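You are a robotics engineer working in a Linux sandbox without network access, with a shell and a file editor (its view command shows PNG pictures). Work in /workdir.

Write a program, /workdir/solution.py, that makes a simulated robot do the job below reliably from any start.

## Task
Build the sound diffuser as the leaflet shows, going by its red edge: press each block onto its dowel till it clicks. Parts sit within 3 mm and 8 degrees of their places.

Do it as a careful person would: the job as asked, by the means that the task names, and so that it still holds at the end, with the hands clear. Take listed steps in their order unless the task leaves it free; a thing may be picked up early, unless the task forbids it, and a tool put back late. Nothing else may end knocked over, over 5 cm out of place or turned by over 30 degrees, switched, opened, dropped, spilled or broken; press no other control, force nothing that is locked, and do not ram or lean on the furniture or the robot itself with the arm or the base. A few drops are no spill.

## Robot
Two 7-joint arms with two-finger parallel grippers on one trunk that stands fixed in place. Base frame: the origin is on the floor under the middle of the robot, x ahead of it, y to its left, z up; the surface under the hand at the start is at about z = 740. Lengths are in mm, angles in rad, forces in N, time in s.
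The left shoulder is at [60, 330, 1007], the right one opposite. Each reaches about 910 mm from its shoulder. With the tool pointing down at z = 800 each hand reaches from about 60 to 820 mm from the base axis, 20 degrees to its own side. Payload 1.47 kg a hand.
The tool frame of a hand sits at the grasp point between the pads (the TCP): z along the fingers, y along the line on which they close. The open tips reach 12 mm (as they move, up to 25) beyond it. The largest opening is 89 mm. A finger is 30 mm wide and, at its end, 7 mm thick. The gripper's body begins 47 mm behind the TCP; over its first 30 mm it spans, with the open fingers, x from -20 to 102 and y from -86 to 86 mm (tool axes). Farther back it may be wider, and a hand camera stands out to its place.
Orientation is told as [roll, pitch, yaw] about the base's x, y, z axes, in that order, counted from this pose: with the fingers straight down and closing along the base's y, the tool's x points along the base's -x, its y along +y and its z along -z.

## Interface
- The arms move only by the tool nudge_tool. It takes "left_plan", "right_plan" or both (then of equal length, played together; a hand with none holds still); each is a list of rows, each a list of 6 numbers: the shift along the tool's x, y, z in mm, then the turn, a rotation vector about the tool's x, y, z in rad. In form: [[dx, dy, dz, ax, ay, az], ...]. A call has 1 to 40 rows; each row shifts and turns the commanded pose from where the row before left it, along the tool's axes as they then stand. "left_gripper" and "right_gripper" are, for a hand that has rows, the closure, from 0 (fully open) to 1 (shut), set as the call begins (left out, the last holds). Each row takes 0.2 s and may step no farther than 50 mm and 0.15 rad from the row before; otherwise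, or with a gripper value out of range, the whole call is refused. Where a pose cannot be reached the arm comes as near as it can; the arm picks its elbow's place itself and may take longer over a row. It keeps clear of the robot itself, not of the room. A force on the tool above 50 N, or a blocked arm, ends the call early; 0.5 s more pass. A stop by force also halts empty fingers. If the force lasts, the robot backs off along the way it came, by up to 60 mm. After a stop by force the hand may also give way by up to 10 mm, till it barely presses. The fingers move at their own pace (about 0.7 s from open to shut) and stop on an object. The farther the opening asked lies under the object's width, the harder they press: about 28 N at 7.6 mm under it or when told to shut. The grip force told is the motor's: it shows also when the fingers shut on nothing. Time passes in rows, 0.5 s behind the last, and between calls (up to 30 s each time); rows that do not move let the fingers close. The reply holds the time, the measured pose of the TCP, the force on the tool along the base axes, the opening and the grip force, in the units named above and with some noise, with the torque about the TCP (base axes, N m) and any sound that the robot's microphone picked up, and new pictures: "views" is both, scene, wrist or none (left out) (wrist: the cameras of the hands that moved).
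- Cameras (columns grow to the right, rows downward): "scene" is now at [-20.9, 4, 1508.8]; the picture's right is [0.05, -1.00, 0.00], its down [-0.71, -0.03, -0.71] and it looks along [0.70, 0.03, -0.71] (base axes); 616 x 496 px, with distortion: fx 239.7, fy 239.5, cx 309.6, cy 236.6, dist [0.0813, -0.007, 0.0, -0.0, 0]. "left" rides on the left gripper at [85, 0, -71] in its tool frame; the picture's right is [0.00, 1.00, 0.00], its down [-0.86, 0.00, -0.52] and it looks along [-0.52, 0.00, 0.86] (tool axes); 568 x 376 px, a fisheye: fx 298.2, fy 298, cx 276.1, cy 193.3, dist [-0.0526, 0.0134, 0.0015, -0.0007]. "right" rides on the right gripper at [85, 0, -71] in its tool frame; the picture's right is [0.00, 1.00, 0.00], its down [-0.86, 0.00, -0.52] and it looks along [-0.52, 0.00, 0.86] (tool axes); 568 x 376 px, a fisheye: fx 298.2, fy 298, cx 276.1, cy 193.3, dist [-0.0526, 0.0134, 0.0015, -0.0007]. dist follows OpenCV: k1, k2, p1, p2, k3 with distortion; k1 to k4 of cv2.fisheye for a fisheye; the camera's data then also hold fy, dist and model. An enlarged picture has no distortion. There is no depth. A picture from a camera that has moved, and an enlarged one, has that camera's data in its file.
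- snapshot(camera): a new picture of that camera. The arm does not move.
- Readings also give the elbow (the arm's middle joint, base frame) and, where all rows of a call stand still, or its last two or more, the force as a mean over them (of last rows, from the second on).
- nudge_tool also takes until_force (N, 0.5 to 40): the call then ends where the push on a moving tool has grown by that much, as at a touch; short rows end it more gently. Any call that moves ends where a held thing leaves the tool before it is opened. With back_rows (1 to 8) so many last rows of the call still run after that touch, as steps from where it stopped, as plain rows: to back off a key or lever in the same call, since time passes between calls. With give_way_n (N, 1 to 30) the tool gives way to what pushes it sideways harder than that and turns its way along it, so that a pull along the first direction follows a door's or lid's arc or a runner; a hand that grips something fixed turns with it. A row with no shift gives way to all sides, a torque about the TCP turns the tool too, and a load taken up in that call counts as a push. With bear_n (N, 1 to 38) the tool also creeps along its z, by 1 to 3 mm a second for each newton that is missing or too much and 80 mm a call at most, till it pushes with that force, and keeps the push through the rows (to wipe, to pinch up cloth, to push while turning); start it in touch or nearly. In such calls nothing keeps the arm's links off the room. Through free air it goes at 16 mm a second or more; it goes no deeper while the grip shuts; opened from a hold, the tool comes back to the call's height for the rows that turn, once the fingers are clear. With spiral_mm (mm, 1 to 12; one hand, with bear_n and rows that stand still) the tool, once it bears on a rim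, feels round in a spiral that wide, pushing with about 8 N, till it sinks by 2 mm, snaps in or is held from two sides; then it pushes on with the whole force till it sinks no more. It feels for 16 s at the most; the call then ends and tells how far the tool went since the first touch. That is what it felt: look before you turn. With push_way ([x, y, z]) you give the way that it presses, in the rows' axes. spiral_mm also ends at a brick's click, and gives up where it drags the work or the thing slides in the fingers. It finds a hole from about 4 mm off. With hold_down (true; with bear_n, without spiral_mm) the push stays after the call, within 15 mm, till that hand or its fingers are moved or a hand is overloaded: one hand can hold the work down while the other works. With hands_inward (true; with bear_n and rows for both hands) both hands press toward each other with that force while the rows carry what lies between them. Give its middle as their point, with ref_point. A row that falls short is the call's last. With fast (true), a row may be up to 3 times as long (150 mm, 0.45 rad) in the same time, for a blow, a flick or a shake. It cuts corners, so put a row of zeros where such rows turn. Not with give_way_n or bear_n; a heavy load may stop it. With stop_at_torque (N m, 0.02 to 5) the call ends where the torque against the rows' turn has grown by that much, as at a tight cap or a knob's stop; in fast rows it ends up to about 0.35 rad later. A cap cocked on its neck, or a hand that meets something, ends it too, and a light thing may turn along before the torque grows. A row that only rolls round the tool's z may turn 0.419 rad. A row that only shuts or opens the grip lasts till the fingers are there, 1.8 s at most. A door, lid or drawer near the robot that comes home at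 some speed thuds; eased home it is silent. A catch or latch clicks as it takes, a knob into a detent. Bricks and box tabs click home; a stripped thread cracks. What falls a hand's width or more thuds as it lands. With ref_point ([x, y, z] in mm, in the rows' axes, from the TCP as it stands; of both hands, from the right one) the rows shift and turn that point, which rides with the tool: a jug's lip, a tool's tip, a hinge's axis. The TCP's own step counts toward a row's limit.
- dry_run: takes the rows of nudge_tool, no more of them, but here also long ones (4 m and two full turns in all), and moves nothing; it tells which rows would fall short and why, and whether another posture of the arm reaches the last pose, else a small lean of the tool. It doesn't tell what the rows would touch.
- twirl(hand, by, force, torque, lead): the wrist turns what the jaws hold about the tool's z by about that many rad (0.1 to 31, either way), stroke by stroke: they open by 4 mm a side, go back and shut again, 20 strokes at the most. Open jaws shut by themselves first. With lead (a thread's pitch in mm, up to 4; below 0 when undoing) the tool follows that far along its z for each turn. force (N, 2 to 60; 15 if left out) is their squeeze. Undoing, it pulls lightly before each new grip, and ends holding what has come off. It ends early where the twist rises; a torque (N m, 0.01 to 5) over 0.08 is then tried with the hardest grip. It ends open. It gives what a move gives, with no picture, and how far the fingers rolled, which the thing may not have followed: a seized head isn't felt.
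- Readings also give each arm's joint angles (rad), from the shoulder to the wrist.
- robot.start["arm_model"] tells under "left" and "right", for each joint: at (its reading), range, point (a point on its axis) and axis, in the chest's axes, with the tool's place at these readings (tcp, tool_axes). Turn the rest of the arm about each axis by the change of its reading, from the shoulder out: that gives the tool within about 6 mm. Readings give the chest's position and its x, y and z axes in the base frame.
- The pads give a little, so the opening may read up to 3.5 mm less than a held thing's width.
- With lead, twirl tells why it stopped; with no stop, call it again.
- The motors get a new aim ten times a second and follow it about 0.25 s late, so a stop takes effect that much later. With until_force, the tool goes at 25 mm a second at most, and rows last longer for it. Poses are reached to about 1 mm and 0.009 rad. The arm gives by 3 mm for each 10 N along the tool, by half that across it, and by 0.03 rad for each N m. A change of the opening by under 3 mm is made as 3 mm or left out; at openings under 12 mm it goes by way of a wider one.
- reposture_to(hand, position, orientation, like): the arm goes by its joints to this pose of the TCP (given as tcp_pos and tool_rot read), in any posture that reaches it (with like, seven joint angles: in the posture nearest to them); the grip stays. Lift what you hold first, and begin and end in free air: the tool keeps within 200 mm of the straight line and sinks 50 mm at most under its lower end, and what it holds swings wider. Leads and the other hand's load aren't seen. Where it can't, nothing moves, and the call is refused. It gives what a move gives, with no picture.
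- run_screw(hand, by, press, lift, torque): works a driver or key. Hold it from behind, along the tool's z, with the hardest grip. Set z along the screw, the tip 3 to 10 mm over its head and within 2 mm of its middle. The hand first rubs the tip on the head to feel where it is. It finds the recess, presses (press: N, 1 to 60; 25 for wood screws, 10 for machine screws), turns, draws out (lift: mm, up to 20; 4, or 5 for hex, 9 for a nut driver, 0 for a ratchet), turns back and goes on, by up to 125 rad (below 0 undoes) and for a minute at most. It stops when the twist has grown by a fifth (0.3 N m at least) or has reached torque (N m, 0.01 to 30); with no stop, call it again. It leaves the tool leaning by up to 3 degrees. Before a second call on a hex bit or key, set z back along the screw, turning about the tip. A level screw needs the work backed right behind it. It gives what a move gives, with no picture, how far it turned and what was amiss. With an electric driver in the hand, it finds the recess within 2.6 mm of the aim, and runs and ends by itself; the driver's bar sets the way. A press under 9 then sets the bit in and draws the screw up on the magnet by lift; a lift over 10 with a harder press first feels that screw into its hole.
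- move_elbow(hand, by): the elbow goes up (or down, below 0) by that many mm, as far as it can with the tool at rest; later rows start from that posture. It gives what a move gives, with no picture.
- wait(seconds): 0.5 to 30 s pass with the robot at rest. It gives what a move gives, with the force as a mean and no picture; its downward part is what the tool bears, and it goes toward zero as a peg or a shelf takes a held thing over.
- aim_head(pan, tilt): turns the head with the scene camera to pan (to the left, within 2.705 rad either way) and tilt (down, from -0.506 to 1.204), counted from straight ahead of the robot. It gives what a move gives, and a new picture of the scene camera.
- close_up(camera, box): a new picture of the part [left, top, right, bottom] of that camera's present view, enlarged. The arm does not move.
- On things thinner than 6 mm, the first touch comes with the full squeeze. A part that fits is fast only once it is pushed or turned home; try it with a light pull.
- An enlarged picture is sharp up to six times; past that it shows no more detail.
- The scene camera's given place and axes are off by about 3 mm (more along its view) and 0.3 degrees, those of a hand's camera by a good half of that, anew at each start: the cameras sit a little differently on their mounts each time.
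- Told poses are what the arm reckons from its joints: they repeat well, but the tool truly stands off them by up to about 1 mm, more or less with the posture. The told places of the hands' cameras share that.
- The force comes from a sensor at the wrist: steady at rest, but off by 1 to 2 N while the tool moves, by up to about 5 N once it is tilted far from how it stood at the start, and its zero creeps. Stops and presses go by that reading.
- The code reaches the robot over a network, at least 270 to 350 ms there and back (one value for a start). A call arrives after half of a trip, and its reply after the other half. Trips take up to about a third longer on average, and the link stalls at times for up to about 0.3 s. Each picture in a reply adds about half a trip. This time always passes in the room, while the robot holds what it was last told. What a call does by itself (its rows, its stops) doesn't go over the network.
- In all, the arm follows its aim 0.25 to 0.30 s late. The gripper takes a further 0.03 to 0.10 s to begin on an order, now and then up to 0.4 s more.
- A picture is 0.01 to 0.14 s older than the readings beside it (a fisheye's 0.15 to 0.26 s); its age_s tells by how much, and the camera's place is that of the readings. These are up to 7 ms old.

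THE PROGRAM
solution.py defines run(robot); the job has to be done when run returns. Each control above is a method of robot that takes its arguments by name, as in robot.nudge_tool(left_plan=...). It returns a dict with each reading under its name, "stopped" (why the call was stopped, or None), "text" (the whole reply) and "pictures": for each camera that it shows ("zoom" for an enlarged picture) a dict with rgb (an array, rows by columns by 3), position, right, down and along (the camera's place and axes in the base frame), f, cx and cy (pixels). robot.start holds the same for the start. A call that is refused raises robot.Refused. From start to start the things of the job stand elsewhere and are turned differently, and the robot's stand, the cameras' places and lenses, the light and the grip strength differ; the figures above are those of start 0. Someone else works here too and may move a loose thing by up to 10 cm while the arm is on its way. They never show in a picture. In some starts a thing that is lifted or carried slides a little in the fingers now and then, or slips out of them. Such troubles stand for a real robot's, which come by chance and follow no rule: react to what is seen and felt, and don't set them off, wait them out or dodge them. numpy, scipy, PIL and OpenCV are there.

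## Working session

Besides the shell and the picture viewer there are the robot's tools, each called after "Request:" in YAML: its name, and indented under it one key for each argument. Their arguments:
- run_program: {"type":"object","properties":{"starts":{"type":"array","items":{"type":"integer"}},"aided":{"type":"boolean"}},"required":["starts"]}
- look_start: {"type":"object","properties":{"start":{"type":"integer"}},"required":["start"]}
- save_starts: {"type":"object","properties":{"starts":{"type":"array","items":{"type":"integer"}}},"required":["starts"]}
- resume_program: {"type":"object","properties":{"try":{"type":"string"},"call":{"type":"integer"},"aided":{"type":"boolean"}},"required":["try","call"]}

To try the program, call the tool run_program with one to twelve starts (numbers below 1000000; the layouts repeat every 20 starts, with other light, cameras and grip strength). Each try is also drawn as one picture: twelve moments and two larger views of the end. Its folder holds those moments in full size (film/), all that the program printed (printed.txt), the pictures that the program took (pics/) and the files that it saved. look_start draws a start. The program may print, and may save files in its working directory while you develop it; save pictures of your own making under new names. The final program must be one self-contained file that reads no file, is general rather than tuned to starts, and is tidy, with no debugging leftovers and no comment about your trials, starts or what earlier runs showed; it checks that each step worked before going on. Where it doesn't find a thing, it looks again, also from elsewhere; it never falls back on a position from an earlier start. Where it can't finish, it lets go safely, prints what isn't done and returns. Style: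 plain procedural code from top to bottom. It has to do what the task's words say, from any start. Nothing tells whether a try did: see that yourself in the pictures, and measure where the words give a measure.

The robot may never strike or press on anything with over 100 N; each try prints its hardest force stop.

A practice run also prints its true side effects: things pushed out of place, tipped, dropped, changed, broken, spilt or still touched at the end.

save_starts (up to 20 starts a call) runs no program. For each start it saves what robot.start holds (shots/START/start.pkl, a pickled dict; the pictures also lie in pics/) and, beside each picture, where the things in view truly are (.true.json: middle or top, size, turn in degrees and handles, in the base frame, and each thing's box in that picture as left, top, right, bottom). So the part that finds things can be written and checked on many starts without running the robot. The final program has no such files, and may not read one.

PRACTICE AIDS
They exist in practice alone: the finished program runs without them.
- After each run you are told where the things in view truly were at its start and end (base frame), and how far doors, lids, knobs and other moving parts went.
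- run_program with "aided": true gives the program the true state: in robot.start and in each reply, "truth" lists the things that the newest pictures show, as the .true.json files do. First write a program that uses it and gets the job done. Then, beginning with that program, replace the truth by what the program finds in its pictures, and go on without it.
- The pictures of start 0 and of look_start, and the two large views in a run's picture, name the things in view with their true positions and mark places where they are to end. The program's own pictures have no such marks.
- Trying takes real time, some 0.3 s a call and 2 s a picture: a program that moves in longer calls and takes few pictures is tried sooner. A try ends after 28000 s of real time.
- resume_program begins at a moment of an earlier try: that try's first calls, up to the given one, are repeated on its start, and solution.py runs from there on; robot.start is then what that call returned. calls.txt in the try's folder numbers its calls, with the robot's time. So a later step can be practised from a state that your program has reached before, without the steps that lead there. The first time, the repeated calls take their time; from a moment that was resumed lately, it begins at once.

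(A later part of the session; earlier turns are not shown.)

Request:
run_program:
  starts: [129,130,132,133,134,135,136,137,138,139]

```text
start 129: the program ran to its end; ended at 1183 s after 674 calls; force stops 0; side effects: none; picture: runs/035_start129/film.png
truly, at the start (base frame, mm): diffuser backing panel middle [647.0, -88.0, 765.0], turned -91.0 degrees; tall diffuser block middle [824.0, 116.0, 771.0], turned -43.0 degrees; tall diffuser block middle [777.0, -223.0, 771.0], turned 55.0 degrees; tall diffuser block middle [823.0, 184.0, 771.0], turned 82.0 degrees; tall diffuser block middle [786.0, -323.0, 804.0], turned -91.0 degrees; high diffuser block middle [724.0, 85.0, 771.0], turned -18.0 degrees; high diffuser block middle [712.0, -249.0, 792.0], turned -91.0 degrees; high diffuser block middle [718.0, 143.0, 792.0], turned -91.0 degrees; high diffuser block middle [711.0, -321.0, 792.0], turned -91.0 degrees; low diffuser block middle [759.0, -388.0, 771.0], turned -125.0 degrees; low diffuser block middle [732.0, 268.0, 771.0], turned 163.0 degrees; low diffuser block middle [626.0, 83.0, 771.0], turned -6.0 degrees; low diffuser block middle [637.0, -248.0, 779.0], turned -91.0 degrees; short diffuser block middle [650.0, 156.0, 767.0], turned -42.0 degrees; short diffuser block middle [636.0, -320.0, 767.0], turned -91.0 degrees; short diffuser block middle [587.0, 255.0, 767.0], turned -114.0 degrees
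truly, at the end (base frame, mm): diffuser backing panel middle [649.0, -88.0, 765.0], turned -91.0 degrees; tall diffuser block middle [618.0, -127.0, 823.0], turned -1.0 degrees; tall diffuser block middle [657.0, -88.0, 823.0], turned -91.0 degrees; tall diffuser block middle [695.0, -167.0, 823.0], turned 0.0 degrees; tall diffuser block middle [697.0, -50.0, 823.0], turned -91.0 degrees; high diffuser block middle [656.0, -166.0, 810.0], turned -1.0 degrees; high diffuser block middle [698.0, -11.0, 810.0], turned -91.0 degrees; high diffuser block middle [620.0, -10.0, 810.0], turned -91.0 degrees; high diffuser block middle [696.0, -128.0, 810.0], turned -91.0 degrees; low diffuser block middle [659.0, -10.0, 798.0], turned -91.0 degrees; low diffuser block middle [617.0, -166.0, 798.0], turned -1.0 degrees; low diffuser block middle [619.0, -49.0, 798.0], turned -91.0 degrees; short diffuser block middle [658.0, -49.0, 785.0], turned -1.0 degrees; short diffuser block middle [657.0, -127.0, 785.0], turned -91.0 degrees; short diffuser block middle [618.0, -88.0, 785.0], turned -91.0 degrees
Looking again: a low block is not where it was
All 15 blocks have clicked onto their dowels.

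start 130: the program ran to its end; ended at 1868 s after 1030 calls; force stops 0; side effects: none; picture: runs/035_start130/film.png
truly, at the start (base frame, mm): diffuser backing panel middle [595.0, -36.0, 765.0], turned -89.0 degrees; tall diffuser block middle [801.0, 45.0, 771.0], turned -2.0 degrees; tall diffuser block middle [722.0, -140.0, 771.0], turned -108.0 degrees; tall diffuser block middle [756.0, 228.0, 771.0], turned -20.0 degrees; tall diffuser block middle [770.0, -242.0, 771.0], turned -84.0 degrees; high diffuser block middle [661.0, 125.0, 792.0], turned -89.0 degrees; high diffuser block middle [664.0, -185.0, 771.0], turned 93.0 degrees; high diffuser block middle [660.0, 197.0, 792.0], turned -89.0 degrees; high diffuser block middle [648.0, -280.0, 771.0], turned 57.0 degrees; low diffuser block middle [696.0, -372.0, 771.0], turned 145.0 degrees; low diffuser block middle [699.0, 276.0, 771.0], turned -178.0 degrees; low diffuser block middle [560.0, 127.0, 771.0], turned 36.0 degrees; low diffuser block middle [560.0, -190.0, 771.0], turned 64.0 degrees; short diffuser block middle [585.0, 196.0, 767.0], turned -89.0 degrees; short diffuser block middle [571.0, -270.0, 767.0], turned 83.0 degrees; short diffuser block middle [597.0, 278.0, 767.0], turned -126.0 degrees
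truly, at the end (base frame, mm): diffuser backing panel middle [596.0, -37.0, 765.0], turned -90.0 degrees; tall diffuser block middle [565.0, -76.0, 823.0], turned -180.0 degrees; tall diffuser block middle [643.0, -115.0, 823.0], turned -90.0 degrees; tall diffuser block middle [604.0, -37.0, 823.0], turned 90.0 degrees; tall diffuser block middle [643.0, 2.0, 823.0], turned -90.0 degrees; high diffuser block middle [643.0, -76.0, 810.0], turned -90.0 degrees; high diffuser block middle [565.0, 41.0, 810.0], turned -180.0 degrees; high diffuser block middle [643.0, 41.0, 810.0], turned -90.0 degrees; high diffuser block middle [604.0, -115.0, 810.0], turned -90.0 degrees; low diffuser block middle [604.0, 41.0, 798.0], turned -90.0 degrees; low diffuser block middle [565.0, 2.0, 798.0], turned 0.0 degrees; low diffuser block middle [565.0, -115.0, 798.0], turned 90.0 degrees; low diffuser block middle [643.0, -37.0, 798.0], turned 1.0 degrees; short diffuser block middle [565.0, -37.0, 785.0], turned 90.0 degrees; short diffuser block middle [604.0, 2.0, 785.0], turned -90.0 degrees
Looking again: the right hand fell short: stopped in row 6 (right hand): the held thing left the tool; the commanded pose is now the measured one
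Looking again: a block slipped out of the fingers
Looking again: a block slipped out of the fingers
Looking again: a block slipped out of the fingers
All 15 blocks have clicked onto their dowels.

start 132: the program ran to its end; ended at 1259 s after 742 calls; force stops 0; side effects: none; picture: runs/035_start132/film.png
truly, at the start (base frame, mm): diffuser backing panel middle [618.0, 1.0, 765.0], turned -6.0 degrees; tall diffuser block middle [758.0, 148.0, 771.0], turned 176.0 degrees; tall diffuser block middle [778.0, -219.0, 771.0], turned 147.0 degrees; tall diffuser block middle [749.0, 227.0, 771.0], turned 88.0 degrees; tall diffuser block middle [759.0, -271.0, 804.0], turned -91.0 degrees; high diffuser block middle [678.0, 128.0, 771.0], turned 80.0 degrees; high diffuser block middle [685.0, -199.0, 792.0], turned -91.0 degrees; high diffuser block middle [689.0, 193.0, 792.0], turned -91.0 degrees; high diffuser block middle [684.0, -271.0, 792.0], turned -91.0 degrees; low diffuser block middle [695.0, -367.0, 771.0], turned -31.0 degrees; low diffuser block middle [683.0, 318.0, 771.0], turned 141.0 degrees; low diffuser block middle [607.0, 132.0, 771.0], turned 164.0 degrees; low diffuser block middle [576.0, -219.0, 771.0], turned -89.0 degrees; short diffuser block middle [604.0, 196.0, 767.0], turned -98.0 degrees; short diffuser block middle [618.0, -311.0, 767.0], turned 24.0 degrees; short diffuser block middle [585.0, 260.0, 767.0], turned -125.0 degrees
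truly, at the end (base frame, mm): diffuser backing panel middle [620.0, -2.0, 765.0], turned -5.0 degrees; tall diffuser block middle [585.0, 49.0, 823.0], turned 85.0 degrees; tall diffuser block middle [702.0, 38.0, 823.0], turned -5.0 degrees; tall diffuser block middle [620.0, 6.0, 823.0], turned 84.0 degrees; tall diffuser block middle [656.0, -36.0, 823.0], turned -95.0 degrees; high diffuser block middle [546.0, 52.0, 810.0], turned 85.0 degrees; high diffuser block middle [663.0, 42.0, 810.0], turned -95.0 degrees; high diffuser block middle [539.0, -26.0, 810.0], turned -95.0 degrees; high diffuser block middle [698.0, -1.0, 810.0], turned -95.0 degrees; low diffuser block middle [543.0, 13.0, 798.0], turned -95.0 degrees; low diffuser block middle [624.0, 45.0, 798.0], turned -6.0 degrees; low diffuser block middle [695.0, -40.0, 798.0], turned 175.0 degrees; low diffuser block middle [578.0, -29.0, 798.0], turned -96.0 degrees; short diffuser block middle [582.0, 10.0, 785.0], turned -95.0 degrees; short diffuser block middle [617.0, -33.0, 785.0], turned -6.0 degrees; short diffuser block middle [659.0, 3.0, 785.0], turned -95.0 degrees
Looking again: a tall block is not where it was
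All 15 blocks have clicked onto their dowels.

start 133: the program ran to its end; ended at 1318 s after 729 calls; force stops 0; side effects: none; picture: runs/035_start133/film.png
truly, at the start (base frame, mm): diffuser backing panel middle [609.0, -44.0, 765.0], turned -89.0 degrees; tall diffuser block middle [802.0, 122.0, 771.0], turned -1.0 degrees; tall diffuser block middle [789.0, -90.0, 771.0], turned 80.0 degrees; tall diffuser block middle [803.0, 192.0, 771.0], turned 18.0 degrees; tall diffuser block middle [756.0, -273.0, 804.0], turned -89.0 degrees; high diffuser block middle [673.0, 117.0, 792.0], turned -89.0 degrees; high diffuser block middle [727.0, -116.0, 771.0], turned 52.0 degrees; high diffuser block middle [725.0, 217.0, 771.0], turned -180.0 degrees; high diffuser block middle [681.0, -275.0, 792.0], turned -89.0 degrees; low diffuser block middle [683.0, -347.0, 779.0], turned -89.0 degrees; low diffuser block middle [728.0, 290.0, 771.0], turned 19.0 degrees; low diffuser block middle [610.0, 130.0, 771.0], turned 120.0 degrees; low diffuser block middle [563.0, -216.0, 771.0], turned -54.0 degrees; short diffuser block middle [596.0, 188.0, 767.0], turned -89.0 degrees; short diffuser block middle [606.0, -276.0, 767.0], turned -89.0 degrees; short diffuser block middle [557.0, 309.0, 767.0], turned 74.0 degrees
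truly, at the end (base frame, mm): diffuser backing panel middle [610.0, -44.0, 765.0], turned -89.0 degrees; tall diffuser block middle [659.0, -122.0, 823.0], turned 1.0 degrees; tall diffuser block middle [580.0, -84.0, 823.0], turned -89.0 degrees; tall diffuser block middle [619.0, -44.0, 823.0], turned 90.0 degrees; tall diffuser block middle [657.0, -5.0, 823.0], turned 1.0 degrees; high diffuser block middle [578.0, 33.0, 810.0], turned -89.0 degrees; high diffuser block middle [658.0, -83.0, 810.0], turned -89.0 degrees; high diffuser block middle [620.0, -122.0, 810.0], turned -179.0 degrees; high diffuser block middle [656.0, 34.0, 810.0], turned 1.0 degrees; low diffuser block middle [581.0, -123.0, 798.0], turned 91.0 degrees; low diffuser block middle [579.0, -6.0, 798.0], turned 1.0 degrees; low diffuser block middle [617.0, 34.0, 798.0], turned -89.0 degrees; short diffuser block middle [579.0, -45.0, 785.0], turned 91.0 degrees; short diffuser block middle [618.0, -5.0, 785.0], turned 91.0 degrees
All 15 blocks have clicked onto their dowels.

start 134: the program ran to its end; ended at 1282 s after 719 calls; force stops 0; side effects: none; picture: runs/035_start134/film.png
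truly, at the start (base frame, mm): diffuser backing panel middle [586.0, -35.0, 765.0], turned -173.0 degrees; tall diffuser block middle [806.0, 62.0, 771.0], turned 18.0 degrees; tall diffuser block middle [785.0, -173.0, 771.0], turned -1.0 degrees; tall diffuser block middle [787.0, 219.0, 771.0], turned -75.0 degrees; tall diffuser block middle [753.0, -279.0, 804.0], turned -91.0 degrees; high diffuser block middle [731.0, 128.0, 771.0], turned 5.0 degrees; high diffuser block middle [702.0, -172.0, 771.0], turned 68.0 degrees; high diffuser block middle [688.0, 186.0, 792.0], turned -91.0 degrees; high diffuser block middle [678.0, -278.0, 792.0], turned -91.0 degrees; low diffuser block middle [652.0, -414.0, 771.0], turned -78.0 degrees; low diffuser block middle [691.0, 309.0, 771.0], turned 18.0 degrees; low diffuser block middle [582.0, 131.0, 771.0], turned 164.0 degrees; low diffuser block middle [604.0, -204.0, 779.0], turned -91.0 degrees; short diffuser block middle [634.0, 200.0, 767.0], turned -106.0 degrees; short diffuser block middle [572.0, -292.0, 767.0], turned -33.0 degrees; short diffuser block middle [595.0, 301.0, 767.0], turned -34.0 degrees
truly, at the end (base frame, mm): diffuser backing panel middle [588.0, -35.0, 765.0], turned -174.0 degrees; tall diffuser block middle [515.0, -91.0, 823.0], turned 7.0 degrees; tall diffuser block middle [588.0, -44.0, 823.0], turned -84.0 degrees; tall diffuser block middle [545.0, -9.0, 823.0], turned 96.0 degrees; tall diffuser block middle [632.0, -78.0, 823.0], turned -84.0 degrees; high diffuser block middle [554.0, -87.0, 810.0], turned 8.0 degrees; high diffuser block middle [511.0, -52.0, 810.0], turned -83.0 degrees; high diffuser block middle [662.0, 4.0, 810.0], turned -84.0 degrees;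 high diffuser block middle [670.0, -74.0, 810.0], turned -84.0 degrees; low diffuser block middle [593.0, -82.0, 798.0], turned -83.0 degrees; low diffuser block middle [507.0, -14.0, 798.0], turned 96.0 degrees; low diffuser block middle [623.0, 0.0, 798.0], turned -84.0 degrees; low diffuser block middle [666.0, -35.0, 798.0], turned -84.0 degrees; short diffuser block middle [627.0, -39.0, 785.0], turned -84.0 degrees
Looking again: the right hand fell short: stopped in row 3 (right hand): the held thing left the tool; the commanded pose is now the measured one
All 15 blocks have clicked onto their dowels.

start 135: the program ran to its end; ended at 1650 s after 864 calls; force stops 0; side effects: none; picture: runs/035_start135/film.png
truly, at the start (base frame, mm): diffuser backing panel middle [613.0, -67.0, 765.0], turned -92.0 degrees; tall diffuser block middle [759.0, 110.0, 804.0], turned -90.0 degrees; tall diffuser block middle [754.0, -153.0, 771.0], turned -148.0 degrees; tall diffuser block middle [797.0, 215.0, 771.0], turned -70.0 degrees; tall diffuser block middle [759.0, -282.0, 804.0], turned -90.0 degrees; high diffuser block middle [684.0, 110.0, 792.0], turned -90.0 degrees; high diffuser block middle [684.0, -210.0, 792.0], turned -90.0 degrees; high diffuser block middle [699.0, 186.0, 771.0], turned -144.0 degrees; high diffuser block middle [684.0, -282.0, 792.0], turned -90.0 degrees; low diffuser block middle [737.0, -371.0, 771.0], turned -31.0 degrees; low diffuser block middle [686.0, 294.0, 771.0], turned -136.0 degrees; low diffuser block middle [624.0, 116.0, 771.0], turned 178.0 degrees; low diffuser block middle [564.0, -226.0, 771.0], turned -96.0 degrees; short diffuser block middle [621.0, 174.0, 767.0], turned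 111.0 degrees; short diffuser block middle [596.0, -291.0, 767.0], turned 50.0 degrees; short diffuser block middle [557.0, 272.0, 767.0], turned 10.0 degrees
truly, at the end (base frame, mm): diffuser backing panel middle [614.0, -68.0, 765.0], turned -92.0 degrees; tall diffuser block middle [623.0, -69.0, 823.0], turned -93.0 degrees; tall diffuser block middle [659.0, -148.0, 823.0], turned -92.0 degrees; tall diffuser block middle [582.0, -106.0, 823.0], turned -2.0 degrees; tall diffuser block middle [663.0, -31.0, 823.0], turned -92.0 degrees; high diffuser block middle [665.0, 8.0, 810.0], turned -92.0 degrees; high diffuser block middle [620.0, -147.0, 810.0], turned -92.0 degrees; high diffuser block middle [660.0, -109.0, 810.0], turned -92.0 degrees; high diffuser block middle [587.0, 11.0, 810.0], turned -92.0 degrees; low diffuser block middle [581.0, -145.0, 798.0], turned -91.0 degrees; low diffuser block middle [626.0, 9.0, 798.0], turned -92.0 degrees; low diffuser block middle [662.0, -70.0, 798.0], turned 177.0 degrees; low diffuser block middle [585.0, -28.0, 798.0], turned -2.0 degrees; short diffuser block middle [583.0, -67.0, 786.0], turned 178.0 degrees; short diffuser block middle [624.0, -30.0, 785.0], turned 178.0 degrees
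Looking again: the fingers did not close on a block
Looking again: a block slipped out of the fingers
Looking again: the left hand fell short: stopped in row 3 (left hand): the held thing left the tool; the commanded pose is now the measured one
All 15 blocks have clicked onto their dowels.

start 136: the program ran to its end; ended at 1393 s after 781 calls; force stops 0; side effects: none; picture: runs/035_start136/film.png
truly, at the start (base frame, mm): diffuser backing panel middle [604.0, 81.0, 765.0], turned -93.0 degrees; tall diffuser block middle [800.0, 215.0, 771.0], turned -6.0 degrees; tall diffuser block middle [771.0, -34.0, 771.0], turned 96.0 degrees; tall diffuser block middle [769.0, 327.0, 771.0], turned 155.0 degrees; tall diffuser block middle [744.0, -114.0, 771.0], turned -76.0 degrees; high diffuser block middle [679.0, 238.0, 792.0], turned -93.0 degrees; high diffuser block middle [664.0, -82.0, 792.0], turned -93.0 degrees; high diffuser block middle [667.0, 307.0, 771.0], turned -1.0 degrees; high diffuser block middle [674.0, -157.0, 771.0], turned -154.0 degrees; low diffuser block middle [639.0, -271.0, 771.0], turned -46.0 degrees; low diffuser block middle [655.0, 383.0, 771.0], turned 140.0 degrees; low diffuser block middle [589.0, 230.0, 771.0], turned -164.0 degrees; low diffuser block middle [593.0, -67.0, 771.0], turned -145.0 degrees; short diffuser block middle [607.0, 313.0, 767.0], turned -93.0 degrees; short diffuser block middle [578.0, -211.0, 767.0], turned -120.0 degrees; short diffuser block middle [593.0, 376.0, 767.0], turned 86.0 degrees
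truly, at the end (base frame, mm): diffuser backing panel middle [605.0, 83.0, 765.0], turned -93.0 degrees; tall diffuser block middle [648.0, 3.0, 823.0], turned 87.0 degrees; tall diffuser block middle [613.0, 83.0, 823.0], turned -3.0 degrees; tall diffuser block middle [654.0, 120.0, 823.0], turned 87.0 degrees; tall diffuser block middle [573.0, 46.0, 823.0], turned -93.0 degrees; high diffuser block middle [650.0, 42.0, 810.0], turned -93.0 degrees; high diffuser block middle [610.0, 5.0, 810.0], turned -92.0 degrees; high diffuser block middle [656.0, 159.0, 810.0], turned 87.0 degrees; high diffuser block middle [579.0, 163.0, 810.0], turned 87.0 degrees; low diffuser block middle [577.0, 124.0, 798.0], turned -93.0 degrees; low diffuser block middle [571.0, 7.0, 798.0], turned 87.0 degrees; low diffuser block middle [652.0, 81.0, 798.0], turned 87.0 degrees; low diffuser block middle [617.0, 161.0, 798.0], turned 87.0 degrees; short diffuser block middle [575.0, 85.0, 785.0], turned -92.0 degrees; short diffuser block middle [611.0, 44.0, 785.0], turned -93.0 degrees; short diffuser block middle [615.0, 122.0, 785.0], turned 88.0 degrees
Looking again: the fingers met something on the way to a block
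All 15 blocks have clicked onto their dowels.

start 137: the program ran to its end; ended at 1230 s after 689 calls; force stops 0; side effects: none; picture: runs/035_start137/film.png
truly, at the start (base frame, mm): diffuser backing panel middle [616.0, -50.0, 765.0], turned -90.0 degrees; tall diffuser block middle [802.0, 80.0, 771.0], turned 10.0 degrees; tall diffuser block middle [759.0, -174.0, 771.0], turned 150.0 degrees; tall diffuser block middle [759.0, 182.0, 804.0], turned -90.0 degrees; tall diffuser block middle [799.0, -294.0, 771.0], turned -33.0 degrees; high diffuser block middle [684.0, 110.0, 792.0], turned -90.0 degrees; high diffuser block middle [742.0, -111.0, 771.0], turned -25.0 degrees; high diffuser block middle [698.0, 191.0, 771.0], turned -134.0 degrees; high diffuser block middle [684.0, -282.0, 792.0], turned -90.0 degrees; low diffuser block middle [635.0, -349.0, 771.0], turned 128.0 degrees; low diffuser block middle [724.0, 319.0, 771.0], turned 96.0 degrees; low diffuser block middle [612.0, 120.0, 771.0], turned 114.0 degrees; low diffuser block middle [609.0, -210.0, 779.0], turned -90.0 degrees; short diffuser block middle [609.0, 182.0, 767.0], turned -90.0 degrees; short diffuser block middle [609.0, -282.0, 767.0], turned -90.0 degrees; short diffuser block middle [586.0, 272.0, 767.0], turned 135.0 degrees
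truly, at the end (base frame, mm): diffuser backing panel middle [618.0, -50.0, 765.0], turned -90.0 degrees; tall diffuser block middle [665.0, -11.0, 823.0], turned -90.0 degrees; tall diffuser block middle [665.0, -128.0, 823.0], turned -90.0 degrees; tall diffuser block middle [626.0, -50.0, 823.0], turned -90.0 degrees; tall diffuser block middle [587.0, -89.0, 823.0], turned -90.0 degrees; high diffuser block middle [665.0, -89.0, 810.0], turned -90.0 degrees; high diffuser block middle [665.0, 28.0, 810.0], turned 90.0 degrees; high diffuser block middle [626.0, -128.0, 810.0], turned 180.0 degrees; high diffuser block middle [587.0, 28.0, 810.0], turned -90.0 degrees; low diffuser block middle [587.0, -128.0, 798.0], turned 0.0 degrees; low diffuser block middle [626.0, 28.0, 798.0], turned 90.0 degrees; low diffuser block middle [587.0, -11.0, 798.0], turned 0.0 degrees; low diffuser block middle [665.0, -50.0, 798.0], turned -90.0 degrees; short diffuser block middle [626.0, -89.0, 785.0], turned 0.0 degrees; short diffuser block middle [587.0, -50.0, 785.0], turned -90.0 degrees; short diffuser block middle [626.0, -11.0, 785.0], turned -180.0 degrees
All 15 blocks have clicked onto their dowels.

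start 138: the program ran to its end; ended at 1479 s after 837 calls; force stops 0; side effects: none; picture: runs/035_start138/film.png
truly, at the start (base frame, mm): diffuser backing panel middle [586.0, -40.0, 765.0], turned 174.0 degrees; tall diffuser block middle [810.0, 74.0, 771.0], turned -47.0 degrees; tall diffuser block middle [760.0, -131.0, 771.0], turned -5.0 degrees; tall diffuser block middle [789.0, 238.0, 771.0], turned 61.0 degrees; tall diffuser block middle [760.0, -255.0, 804.0], turned -88.0 degrees; high diffuser block middle [673.0, 134.0, 792.0], turned -88.0 degrees; high diffuser block middle [683.0, -186.0, 792.0], turned -88.0 degrees; high diffuser block middle [671.0, 206.0, 792.0], turned -88.0 degrees; high diffuser block middle [685.0, -258.0, 792.0], turned -88.0 degrees; low diffuser block middle [664.0, -365.0, 771.0], turned 153.0 degrees; low diffuser block middle [670.0, 266.0, 771.0], turned -15.0 degrees; low diffuser block middle [562.0, 96.0, 771.0], turned 124.0 degrees; low diffuser block middle [587.0, -206.0, 771.0], turned -115.0 degrees; short diffuser block middle [574.0, 179.0, 767.0], turned 125.0 degrees; short diffuser block middle [614.0, -274.0, 767.0], turned -103.0 degrees; short diffuser block middle [576.0, 261.0, 767.0], turned -82.0 degrees
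truly, at the end (base frame, mm): diffuser backing panel middle [587.0, -40.0, 765.0], turned 175.0 degrees; tall diffuser block middle [505.0, -80.0, 823.0], turned -5.0 degrees; tall diffuser block middle [551.0, -6.0, 823.0], turned -95.0 degrees; tall diffuser block middle [586.0, -48.0, 823.0], turned 84.0 degrees; tall diffuser block middle [621.0, -91.0, 823.0], turned -96.0 degrees; high diffuser block middle [660.0, -94.0, 810.0], turned -95.0 degrees; high diffuser block middle [544.0, -84.0, 810.0], turned 175.0 degrees; high diffuser block middle [667.0, -17.0, 810.0], turned -6.0 degrees; high diffuser block middle [508.0, -41.0, 810.0], turned -95.0 degrees; low diffuser block middle [583.0, -87.0, 798.0], turned -5.0 degrees; low diffuser block middle [512.0, -3.0, 798.0], turned 85.0 degrees; low diffuser block middle [628.0, -13.0, 798.0], turned -5.0 degrees; low diffuser block middle [664.0, -55.0, 798.0], turned -95.0 degrees; short diffuser block middle [547.0, -45.0, 785.0], turned 85.0 degrees; short diffuser block middle [590.0, -10.0, 785.0], turned -95.0 degrees; short diffuser block middle [625.0, -52.0, 785.0], turned 85.0 degrees
Looking again: a block slipped out of the fingers
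Looking again: the right hand fell short: stopped in row 3 (right hand): the held thing left the tool; the commanded pose is now the measured one
Looking again: a tall block is not where it was
Looking again: a block slipped out of the fingers
All 15 blocks have clicked onto their dowels.

start 139: the program ran to its end; ended at 1700 s after 925 calls; force stops 0; side effects: none; picture: runs/035_start139/film.png
truly, at the start (base frame, mm): diffuser backing panel middle [614.0, -47.0, 765.0], turned -90.0 degrees; tall diffuser block middle [766.0, 138.0, 771.0], turned -5.0 degrees; tall diffuser block middle [766.0, -101.0, 771.0], turned 77.0 degrees; tall diffuser block middle [821.0, 224.0, 771.0], turned -20.0 degrees; tall diffuser block middle [755.0, -280.0, 804.0], turned -90.0 degrees; high diffuser block middle [681.0, 124.0, 771.0], turned 78.0 degrees; high diffuser block middle [680.0, -207.0, 792.0], turned -90.0 degrees; high diffuser block middle [684.0, 185.0, 792.0], turned -90.0 degrees; high diffuser block middle [669.0, -288.0, 771.0], turned 26.0 degrees; low diffuser block middle [707.0, -356.0, 771.0], turned 40.0 degrees; low diffuser block middle [739.0, 263.0, 771.0], turned 125.0 degrees; low diffuser block middle [617.0, 130.0, 771.0], turned 105.0 degrees; low diffuser block middle [616.0, -191.0, 771.0], turned 162.0 degrees; short diffuser block middle [566.0, 198.0, 767.0], turned 93.0 degrees; short diffuser block middle [605.0, -279.0, 767.0], turned -90.0 degrees; short diffuser block middle [600.0, 273.0, 767.0], turned -32.0 degrees
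truly, at the end (base frame, mm): diffuser backing panel middle [611.0, -48.0, 765.0], turned -90.0 degrees; tall diffuser block middle [619.0, -48.0, 823.0], turned 90.0 degrees; tall diffuser block middle [580.0, -87.0, 823.0], turned -90.0 degrees; tall diffuser block middle [658.0, -126.0, 823.0], turned 0.0 degrees; tall diffuser block middle [658.0, -9.0, 823.0], turned -90.0 degrees; high diffuser block middle [580.0, 30.0, 810.0], turned 90.0 degrees; high diffuser block middle [658.0, 30.0, 810.0], turned -90.0 degrees; high diffuser block middle [658.0, -87.0, 810.0], turned -90.0 degrees; high diffuser block middle [619.0, -126.0, 810.0], turned -90.0 degrees; low diffuser block middle [619.0, 30.0, 798.0], turned 90.0 degrees; low diffuser block middle [580.0, -9.0, 798.0], turned 91.0 degrees; low diffuser block middle [580.0, -126.0, 798.0], turned -90.0 degrees; short diffuser block middle [619.0, -9.0, 785.0], turned -90.0 degrees; short diffuser block middle [580.0, -48.0, 785.0], turned 1.0 degrees
Looking again: the right hand fell short: stopped in row 3 (right hand): the held thing left the tool; the commanded pose is now the measured one
Looking again: the left hand fell short: stopped in row 3 (left hand): the held thing left the tool; the commanded pose is now the measured one
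Looking again: the right hand fell short: stopped in row 3 (right hand): the held thing left the tool; the commanded pose is now the measured one
All 15 blocks have clicked onto their dowels.
```

```bash
cd /workdir; ls runs/035_start135; head -3 runs/035_start135/calls.txt; grep -c . runs/035_start135/calls.txt; sed -n 28,260p runs/035_start135/calls.txt | awk '{printf "%s:%s:%s ", $1,$2,substr($4,1,4)}' | fold -w 220; echo; grep -h -i "pop" runs/02*/log.txt | cut -c1-160 | head -20; ls runs/035_start135/pics | grep png | sort -n | sed -n 14,90p | tr '\n' ' '
```

```text
calls.txt
film
film.png
pics
printed.txt
solution.py
1 1.9 s reposture_to
2 4.0 s reposture_to
3 6.0 s reposture_to
864
28:44.3:clos 29:44.9:clos 30:56.9:repo 31:59.2:nudg 32:59.6:snap 33:60.2:clos 34:64.0:nudg 35:65.5:nudg 36:67.0:nudg 37:68.5:nudg 38:70.3:repo 39:70.7:snap 40:73.3:repo 41:73.7:snap 42:75.6:repo 43:78.1:repo 44:80.0:repo
 45:82.5:repo 46:82.9:snap 47:85.5:repo 48:85.8:snap 49:88.8:repo 50:90.2:aim_ 51:90.8:clos 52:91.4:clos 53:91.9:clos 54:125.0:repo 55:126.5:nudg 56:126.9:snap 57:127.6:clos 58:132.1:nudg 59:133.4:nudg 60:135.0:nudg 61:1
35.4:snap 62:137.3:repo 63:139.1:repo 64:140.9:repo 65:142.5:nudg 66:144.0:nudg 67:145.9:repo 68:147.9:repo 69:150.5:repo 70:152.4:repo 71:152.8:snap 72:154.6:repo 73:155.0:snap 74:157.1:repo 75:159.7:repo 76:161.4:repo 
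77:163.8:repo 78:164.2:snap 79:166.8:repo 80:167.2:snap 81:170.1:repo 82:171.5:aim_ 83:172.1:clos 84:172.7:clos 85:173.2:clos 86:194.9:repo 87:197.5:repo 88:197.8:snap 89:200.7:repo 90:201.1:snap 91:204.1:repo 92:204.4:s
nap 93:206.7:repo 94:207.1:snap 95:209.2:repo 96:211.1:repo 97:211.5:snap 98:213.4:repo 99:215.1:repo 100:217.7:repo 101:220.2:repo 102:220.6:snap 103:223.2:repo 104:223.6:snap 105:226.7:repo 106:228.8:repo 107:230.9:rep
o 108:231.3:snap 109:233.4:repo 110:235.3:repo 111:237.2:repo 112:237.6:snap 113:240.3:repo 114:242.7:repo 115:243.1:snap 116:244.9:repo 117:246.7:repo 118:248.1:aim_ 119:248.7:clos 120:249.3:clos 121:249.9:clos 122:277.
6:repo 123:279.4:repo 124:280.8:nudg 125:281.2:snap 126:281.8:clos 127:285.5:nudg 128:287.1:nudg 129:288.6:nudg 130:289.0:snap 131:291.3:repo 132:291.7:snap 133:293.0:nudg 134:296.3:nudg 135:298.1:nudg 136:298.4:snap 137
:300.0:nudg 138:301.5:nudg 139:303.0:nudg 140:304.1:nudg 141:308.2:nudg 142:309.6:nudg 143:312.0:repo 144:314.0:repo 145:316.8:repo 146:319.6:repo 147:321.0:nudg 148:321.4:snap 149:322.0:clos 150:325.7:nudg 151:327.7:nud
g 152:329.4:nudg 153:329.8:snap 154:331.9:repo 155:334.1:repo 156:336.1:repo 157:338.1:repo 158:338.4:snap 159:339.8:nudg 160:342.9:nudg 161:344.7:nudg 162:345.1:snap 163:347.1:nudg 164:348.5:nudg 165:350.0:nudg 166:351.
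1:nudg 167:355.6:nudg 168:357.0:nudg 169:361.0:repo 170:363.3:nudg 171:363.6:snap 172:364.3:clos 173:368.0:nudg 174:370.1:nudg 175:371.8:nudg 176:372.2:snap 177:374.4:repo 178:377.1:repo 179:377.5:snap 180:379.6:nudg 181
:382.6:nudg 182:383.9:nudg 183:385.4:nudg 184:389.6:repo 185:392.1:repo 186:394.3:nudg 187:394.7:snap 188:400.8:nudg 189:402.4:nudg 190:404.5:nudg 191:404.8:snap 192:407.1:repo 193:409.6:repo 194:411.4:repo 195:411.8:sna
p 196:413.9:nudg 197:417.0:nudg 198:418.3:nudg 199:419.9:nudg 200:422.0:repo 201:423.7:repo 202:425.0:nudg 203:425.3:snap 204:426.0:clos 205:429.7:nudg 206:431.2:nudg 207:432.7:nudg 208:433.1:snap 209:436.1:repo 210:438.
0:repo 211:438.4:snap 212:439.8:nudg 213:443.2:nudg 214:445.4:nudg 215:445.8:snap 216:447.9:nudg 217:450.0:nudg 218:451.5:nudg 219:452.8:nudg 220:457.2:nudg 221:458.7:nudg 222:462.8:repo 223:464.8:repo 224:466.8:repo 225
:467.2:snap 226:469.4:repo 227:471.4:repo 228:473.3:repo 229:474.7:repo 230:475.1:snap 231:477.9:repo 232:479.6:nudg 233:480.0:snap 234:483.7:nudg 235:485.8:nudg 236:487.4:nudg 237:487.8:snap 238:490.9:repo 239:491.2:sna
p 240:492.6:nudg 241:495.6:nudg 242:496.9:nudg 243:498.6:nudg 244:503.9:repo 245:504.3:snap 246:504.9:clos 247:509.9:repo 248:511.9:repo 249:513.3:repo 250:514.6:nudg 251:515.0:snap 252:518.7:nudg 253:520.7:nudg 254:522.
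4:nudg 255:522.8:snap 256:525.3:repo 257:527.4:repo 258:529.5:repo 259:531.6:repo 260:531.9:snap 
1108      reply: stopped in row 2 (left hand): it sank and bears again, or is held from two sides; the commanded pose is now the measured one ['the left tool we
1108    FELT 1.0 [-6.6  0.2] [0.2 0.1 3. ] ['pop']
1110    pushed 0.8 [-5.2  0. ] [ 0.6 -0.3  3.1] ['pop']
1119    top 26 [ 1.2 -0.4  2.3] [-0.6  0.2  2.8] ['pop', 'snap']
033_zoom.png 034_zoom.png 035_zoom.png 039_left.png 040_zoom.png 048_left.png 050_left.png 057_right.png 059_right.png 062_scene.png 063_zoom.png 064_zoom.png 065_zoom.png 069_right.png 070_zoom.png 075_right.png 087_left.png 089_left.png 095_right.png 098_right.png 100_scene.png 101_zoom.png 102_zoom.png 103_zoom.png 107_left.png 109_left.png 111_left.png 114_left.png 117_left.png 123_right.png 125_right.png 130_right.png 134_right.png 137_right.png 141_scene.png 142_zoom.png 143_zoom.png 144_zoom.png 149_right.png 150_zoom.png 154_right.png 156_right.png 161_right.png 174_left.png 175_zoom.png 180_left.png 185_left.png 189_left.png 199_left.png 201_zoom.png 205_left.png 208_left.png 217_left.png 222_left.png 226_left.png 234_left.png 235_zoom.png 240_left.png 243_left.png 247_left.png 258_left.png 264_left.png 267_left.png 271_left.png 273_left.png 280_left.png 281_zoom.png 286_left.png 290_left.png 296_left.png 306_left.png 307_zoom.png 311_left.png 314_left.png 318_left.png 329_left.png 335_left.png 
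```

View /workdir/runs/035_start135/film.png

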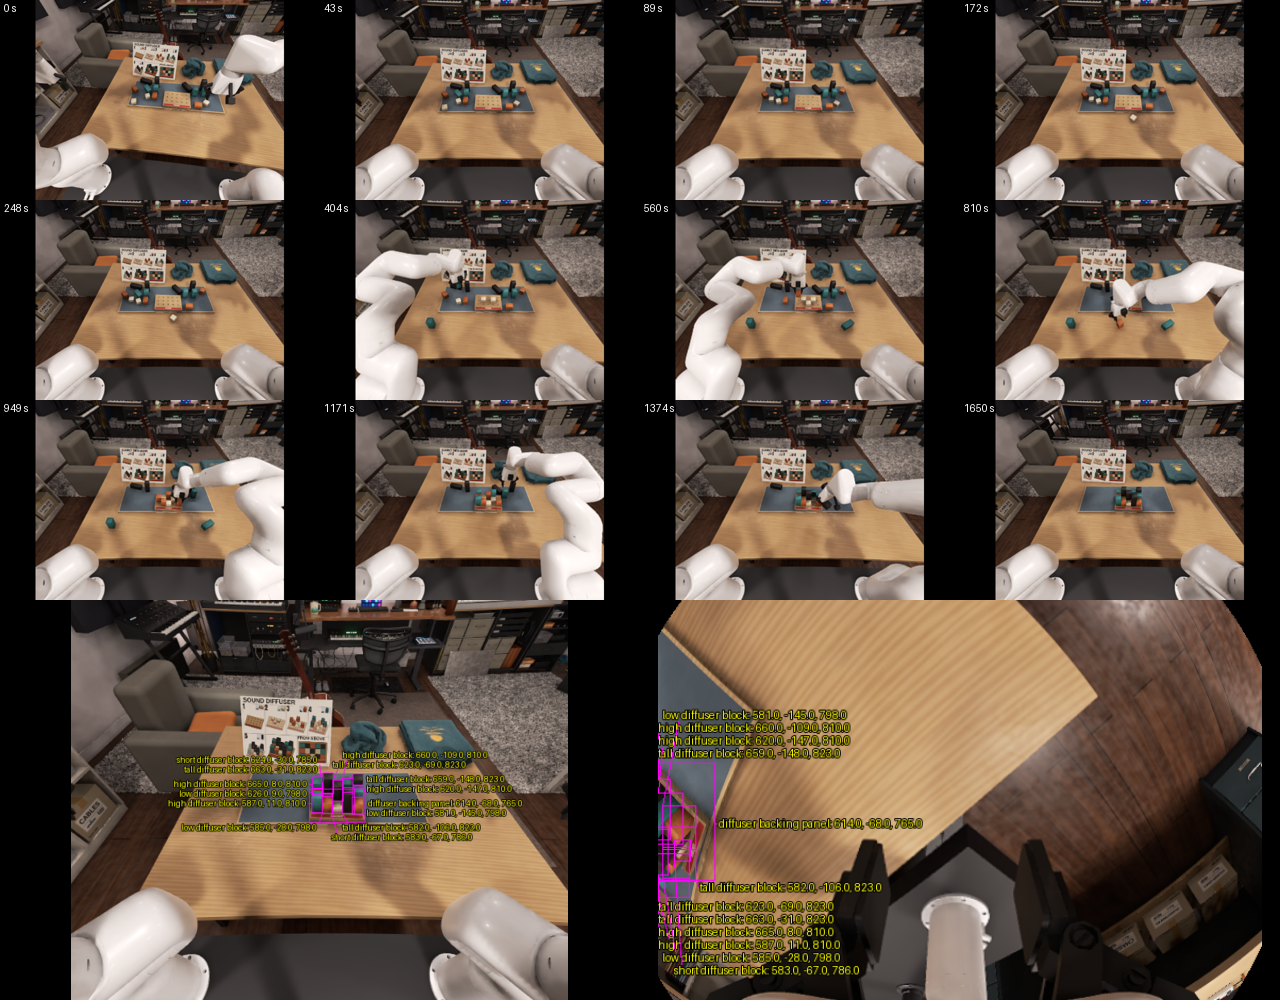

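```bash
cd /workdir; md5sum solution.py dev/final_033.py; wc -l solution.py; python lint.py; ls; ls -d tries/* 2>/dev/null | tail -25
```

```text
c88c15782b546a85bf3dd7dda18f7cf0  solution.py
c88c15782b546a85bf3dd7dda18f7cf0  dev/final_033.py
1531 solution.py
__pycache__
dev
pics
runs
shots
solution.py
start0
python3.13: can't open file '/workdir/lint.py': [Errno 2] No such file or directory
```

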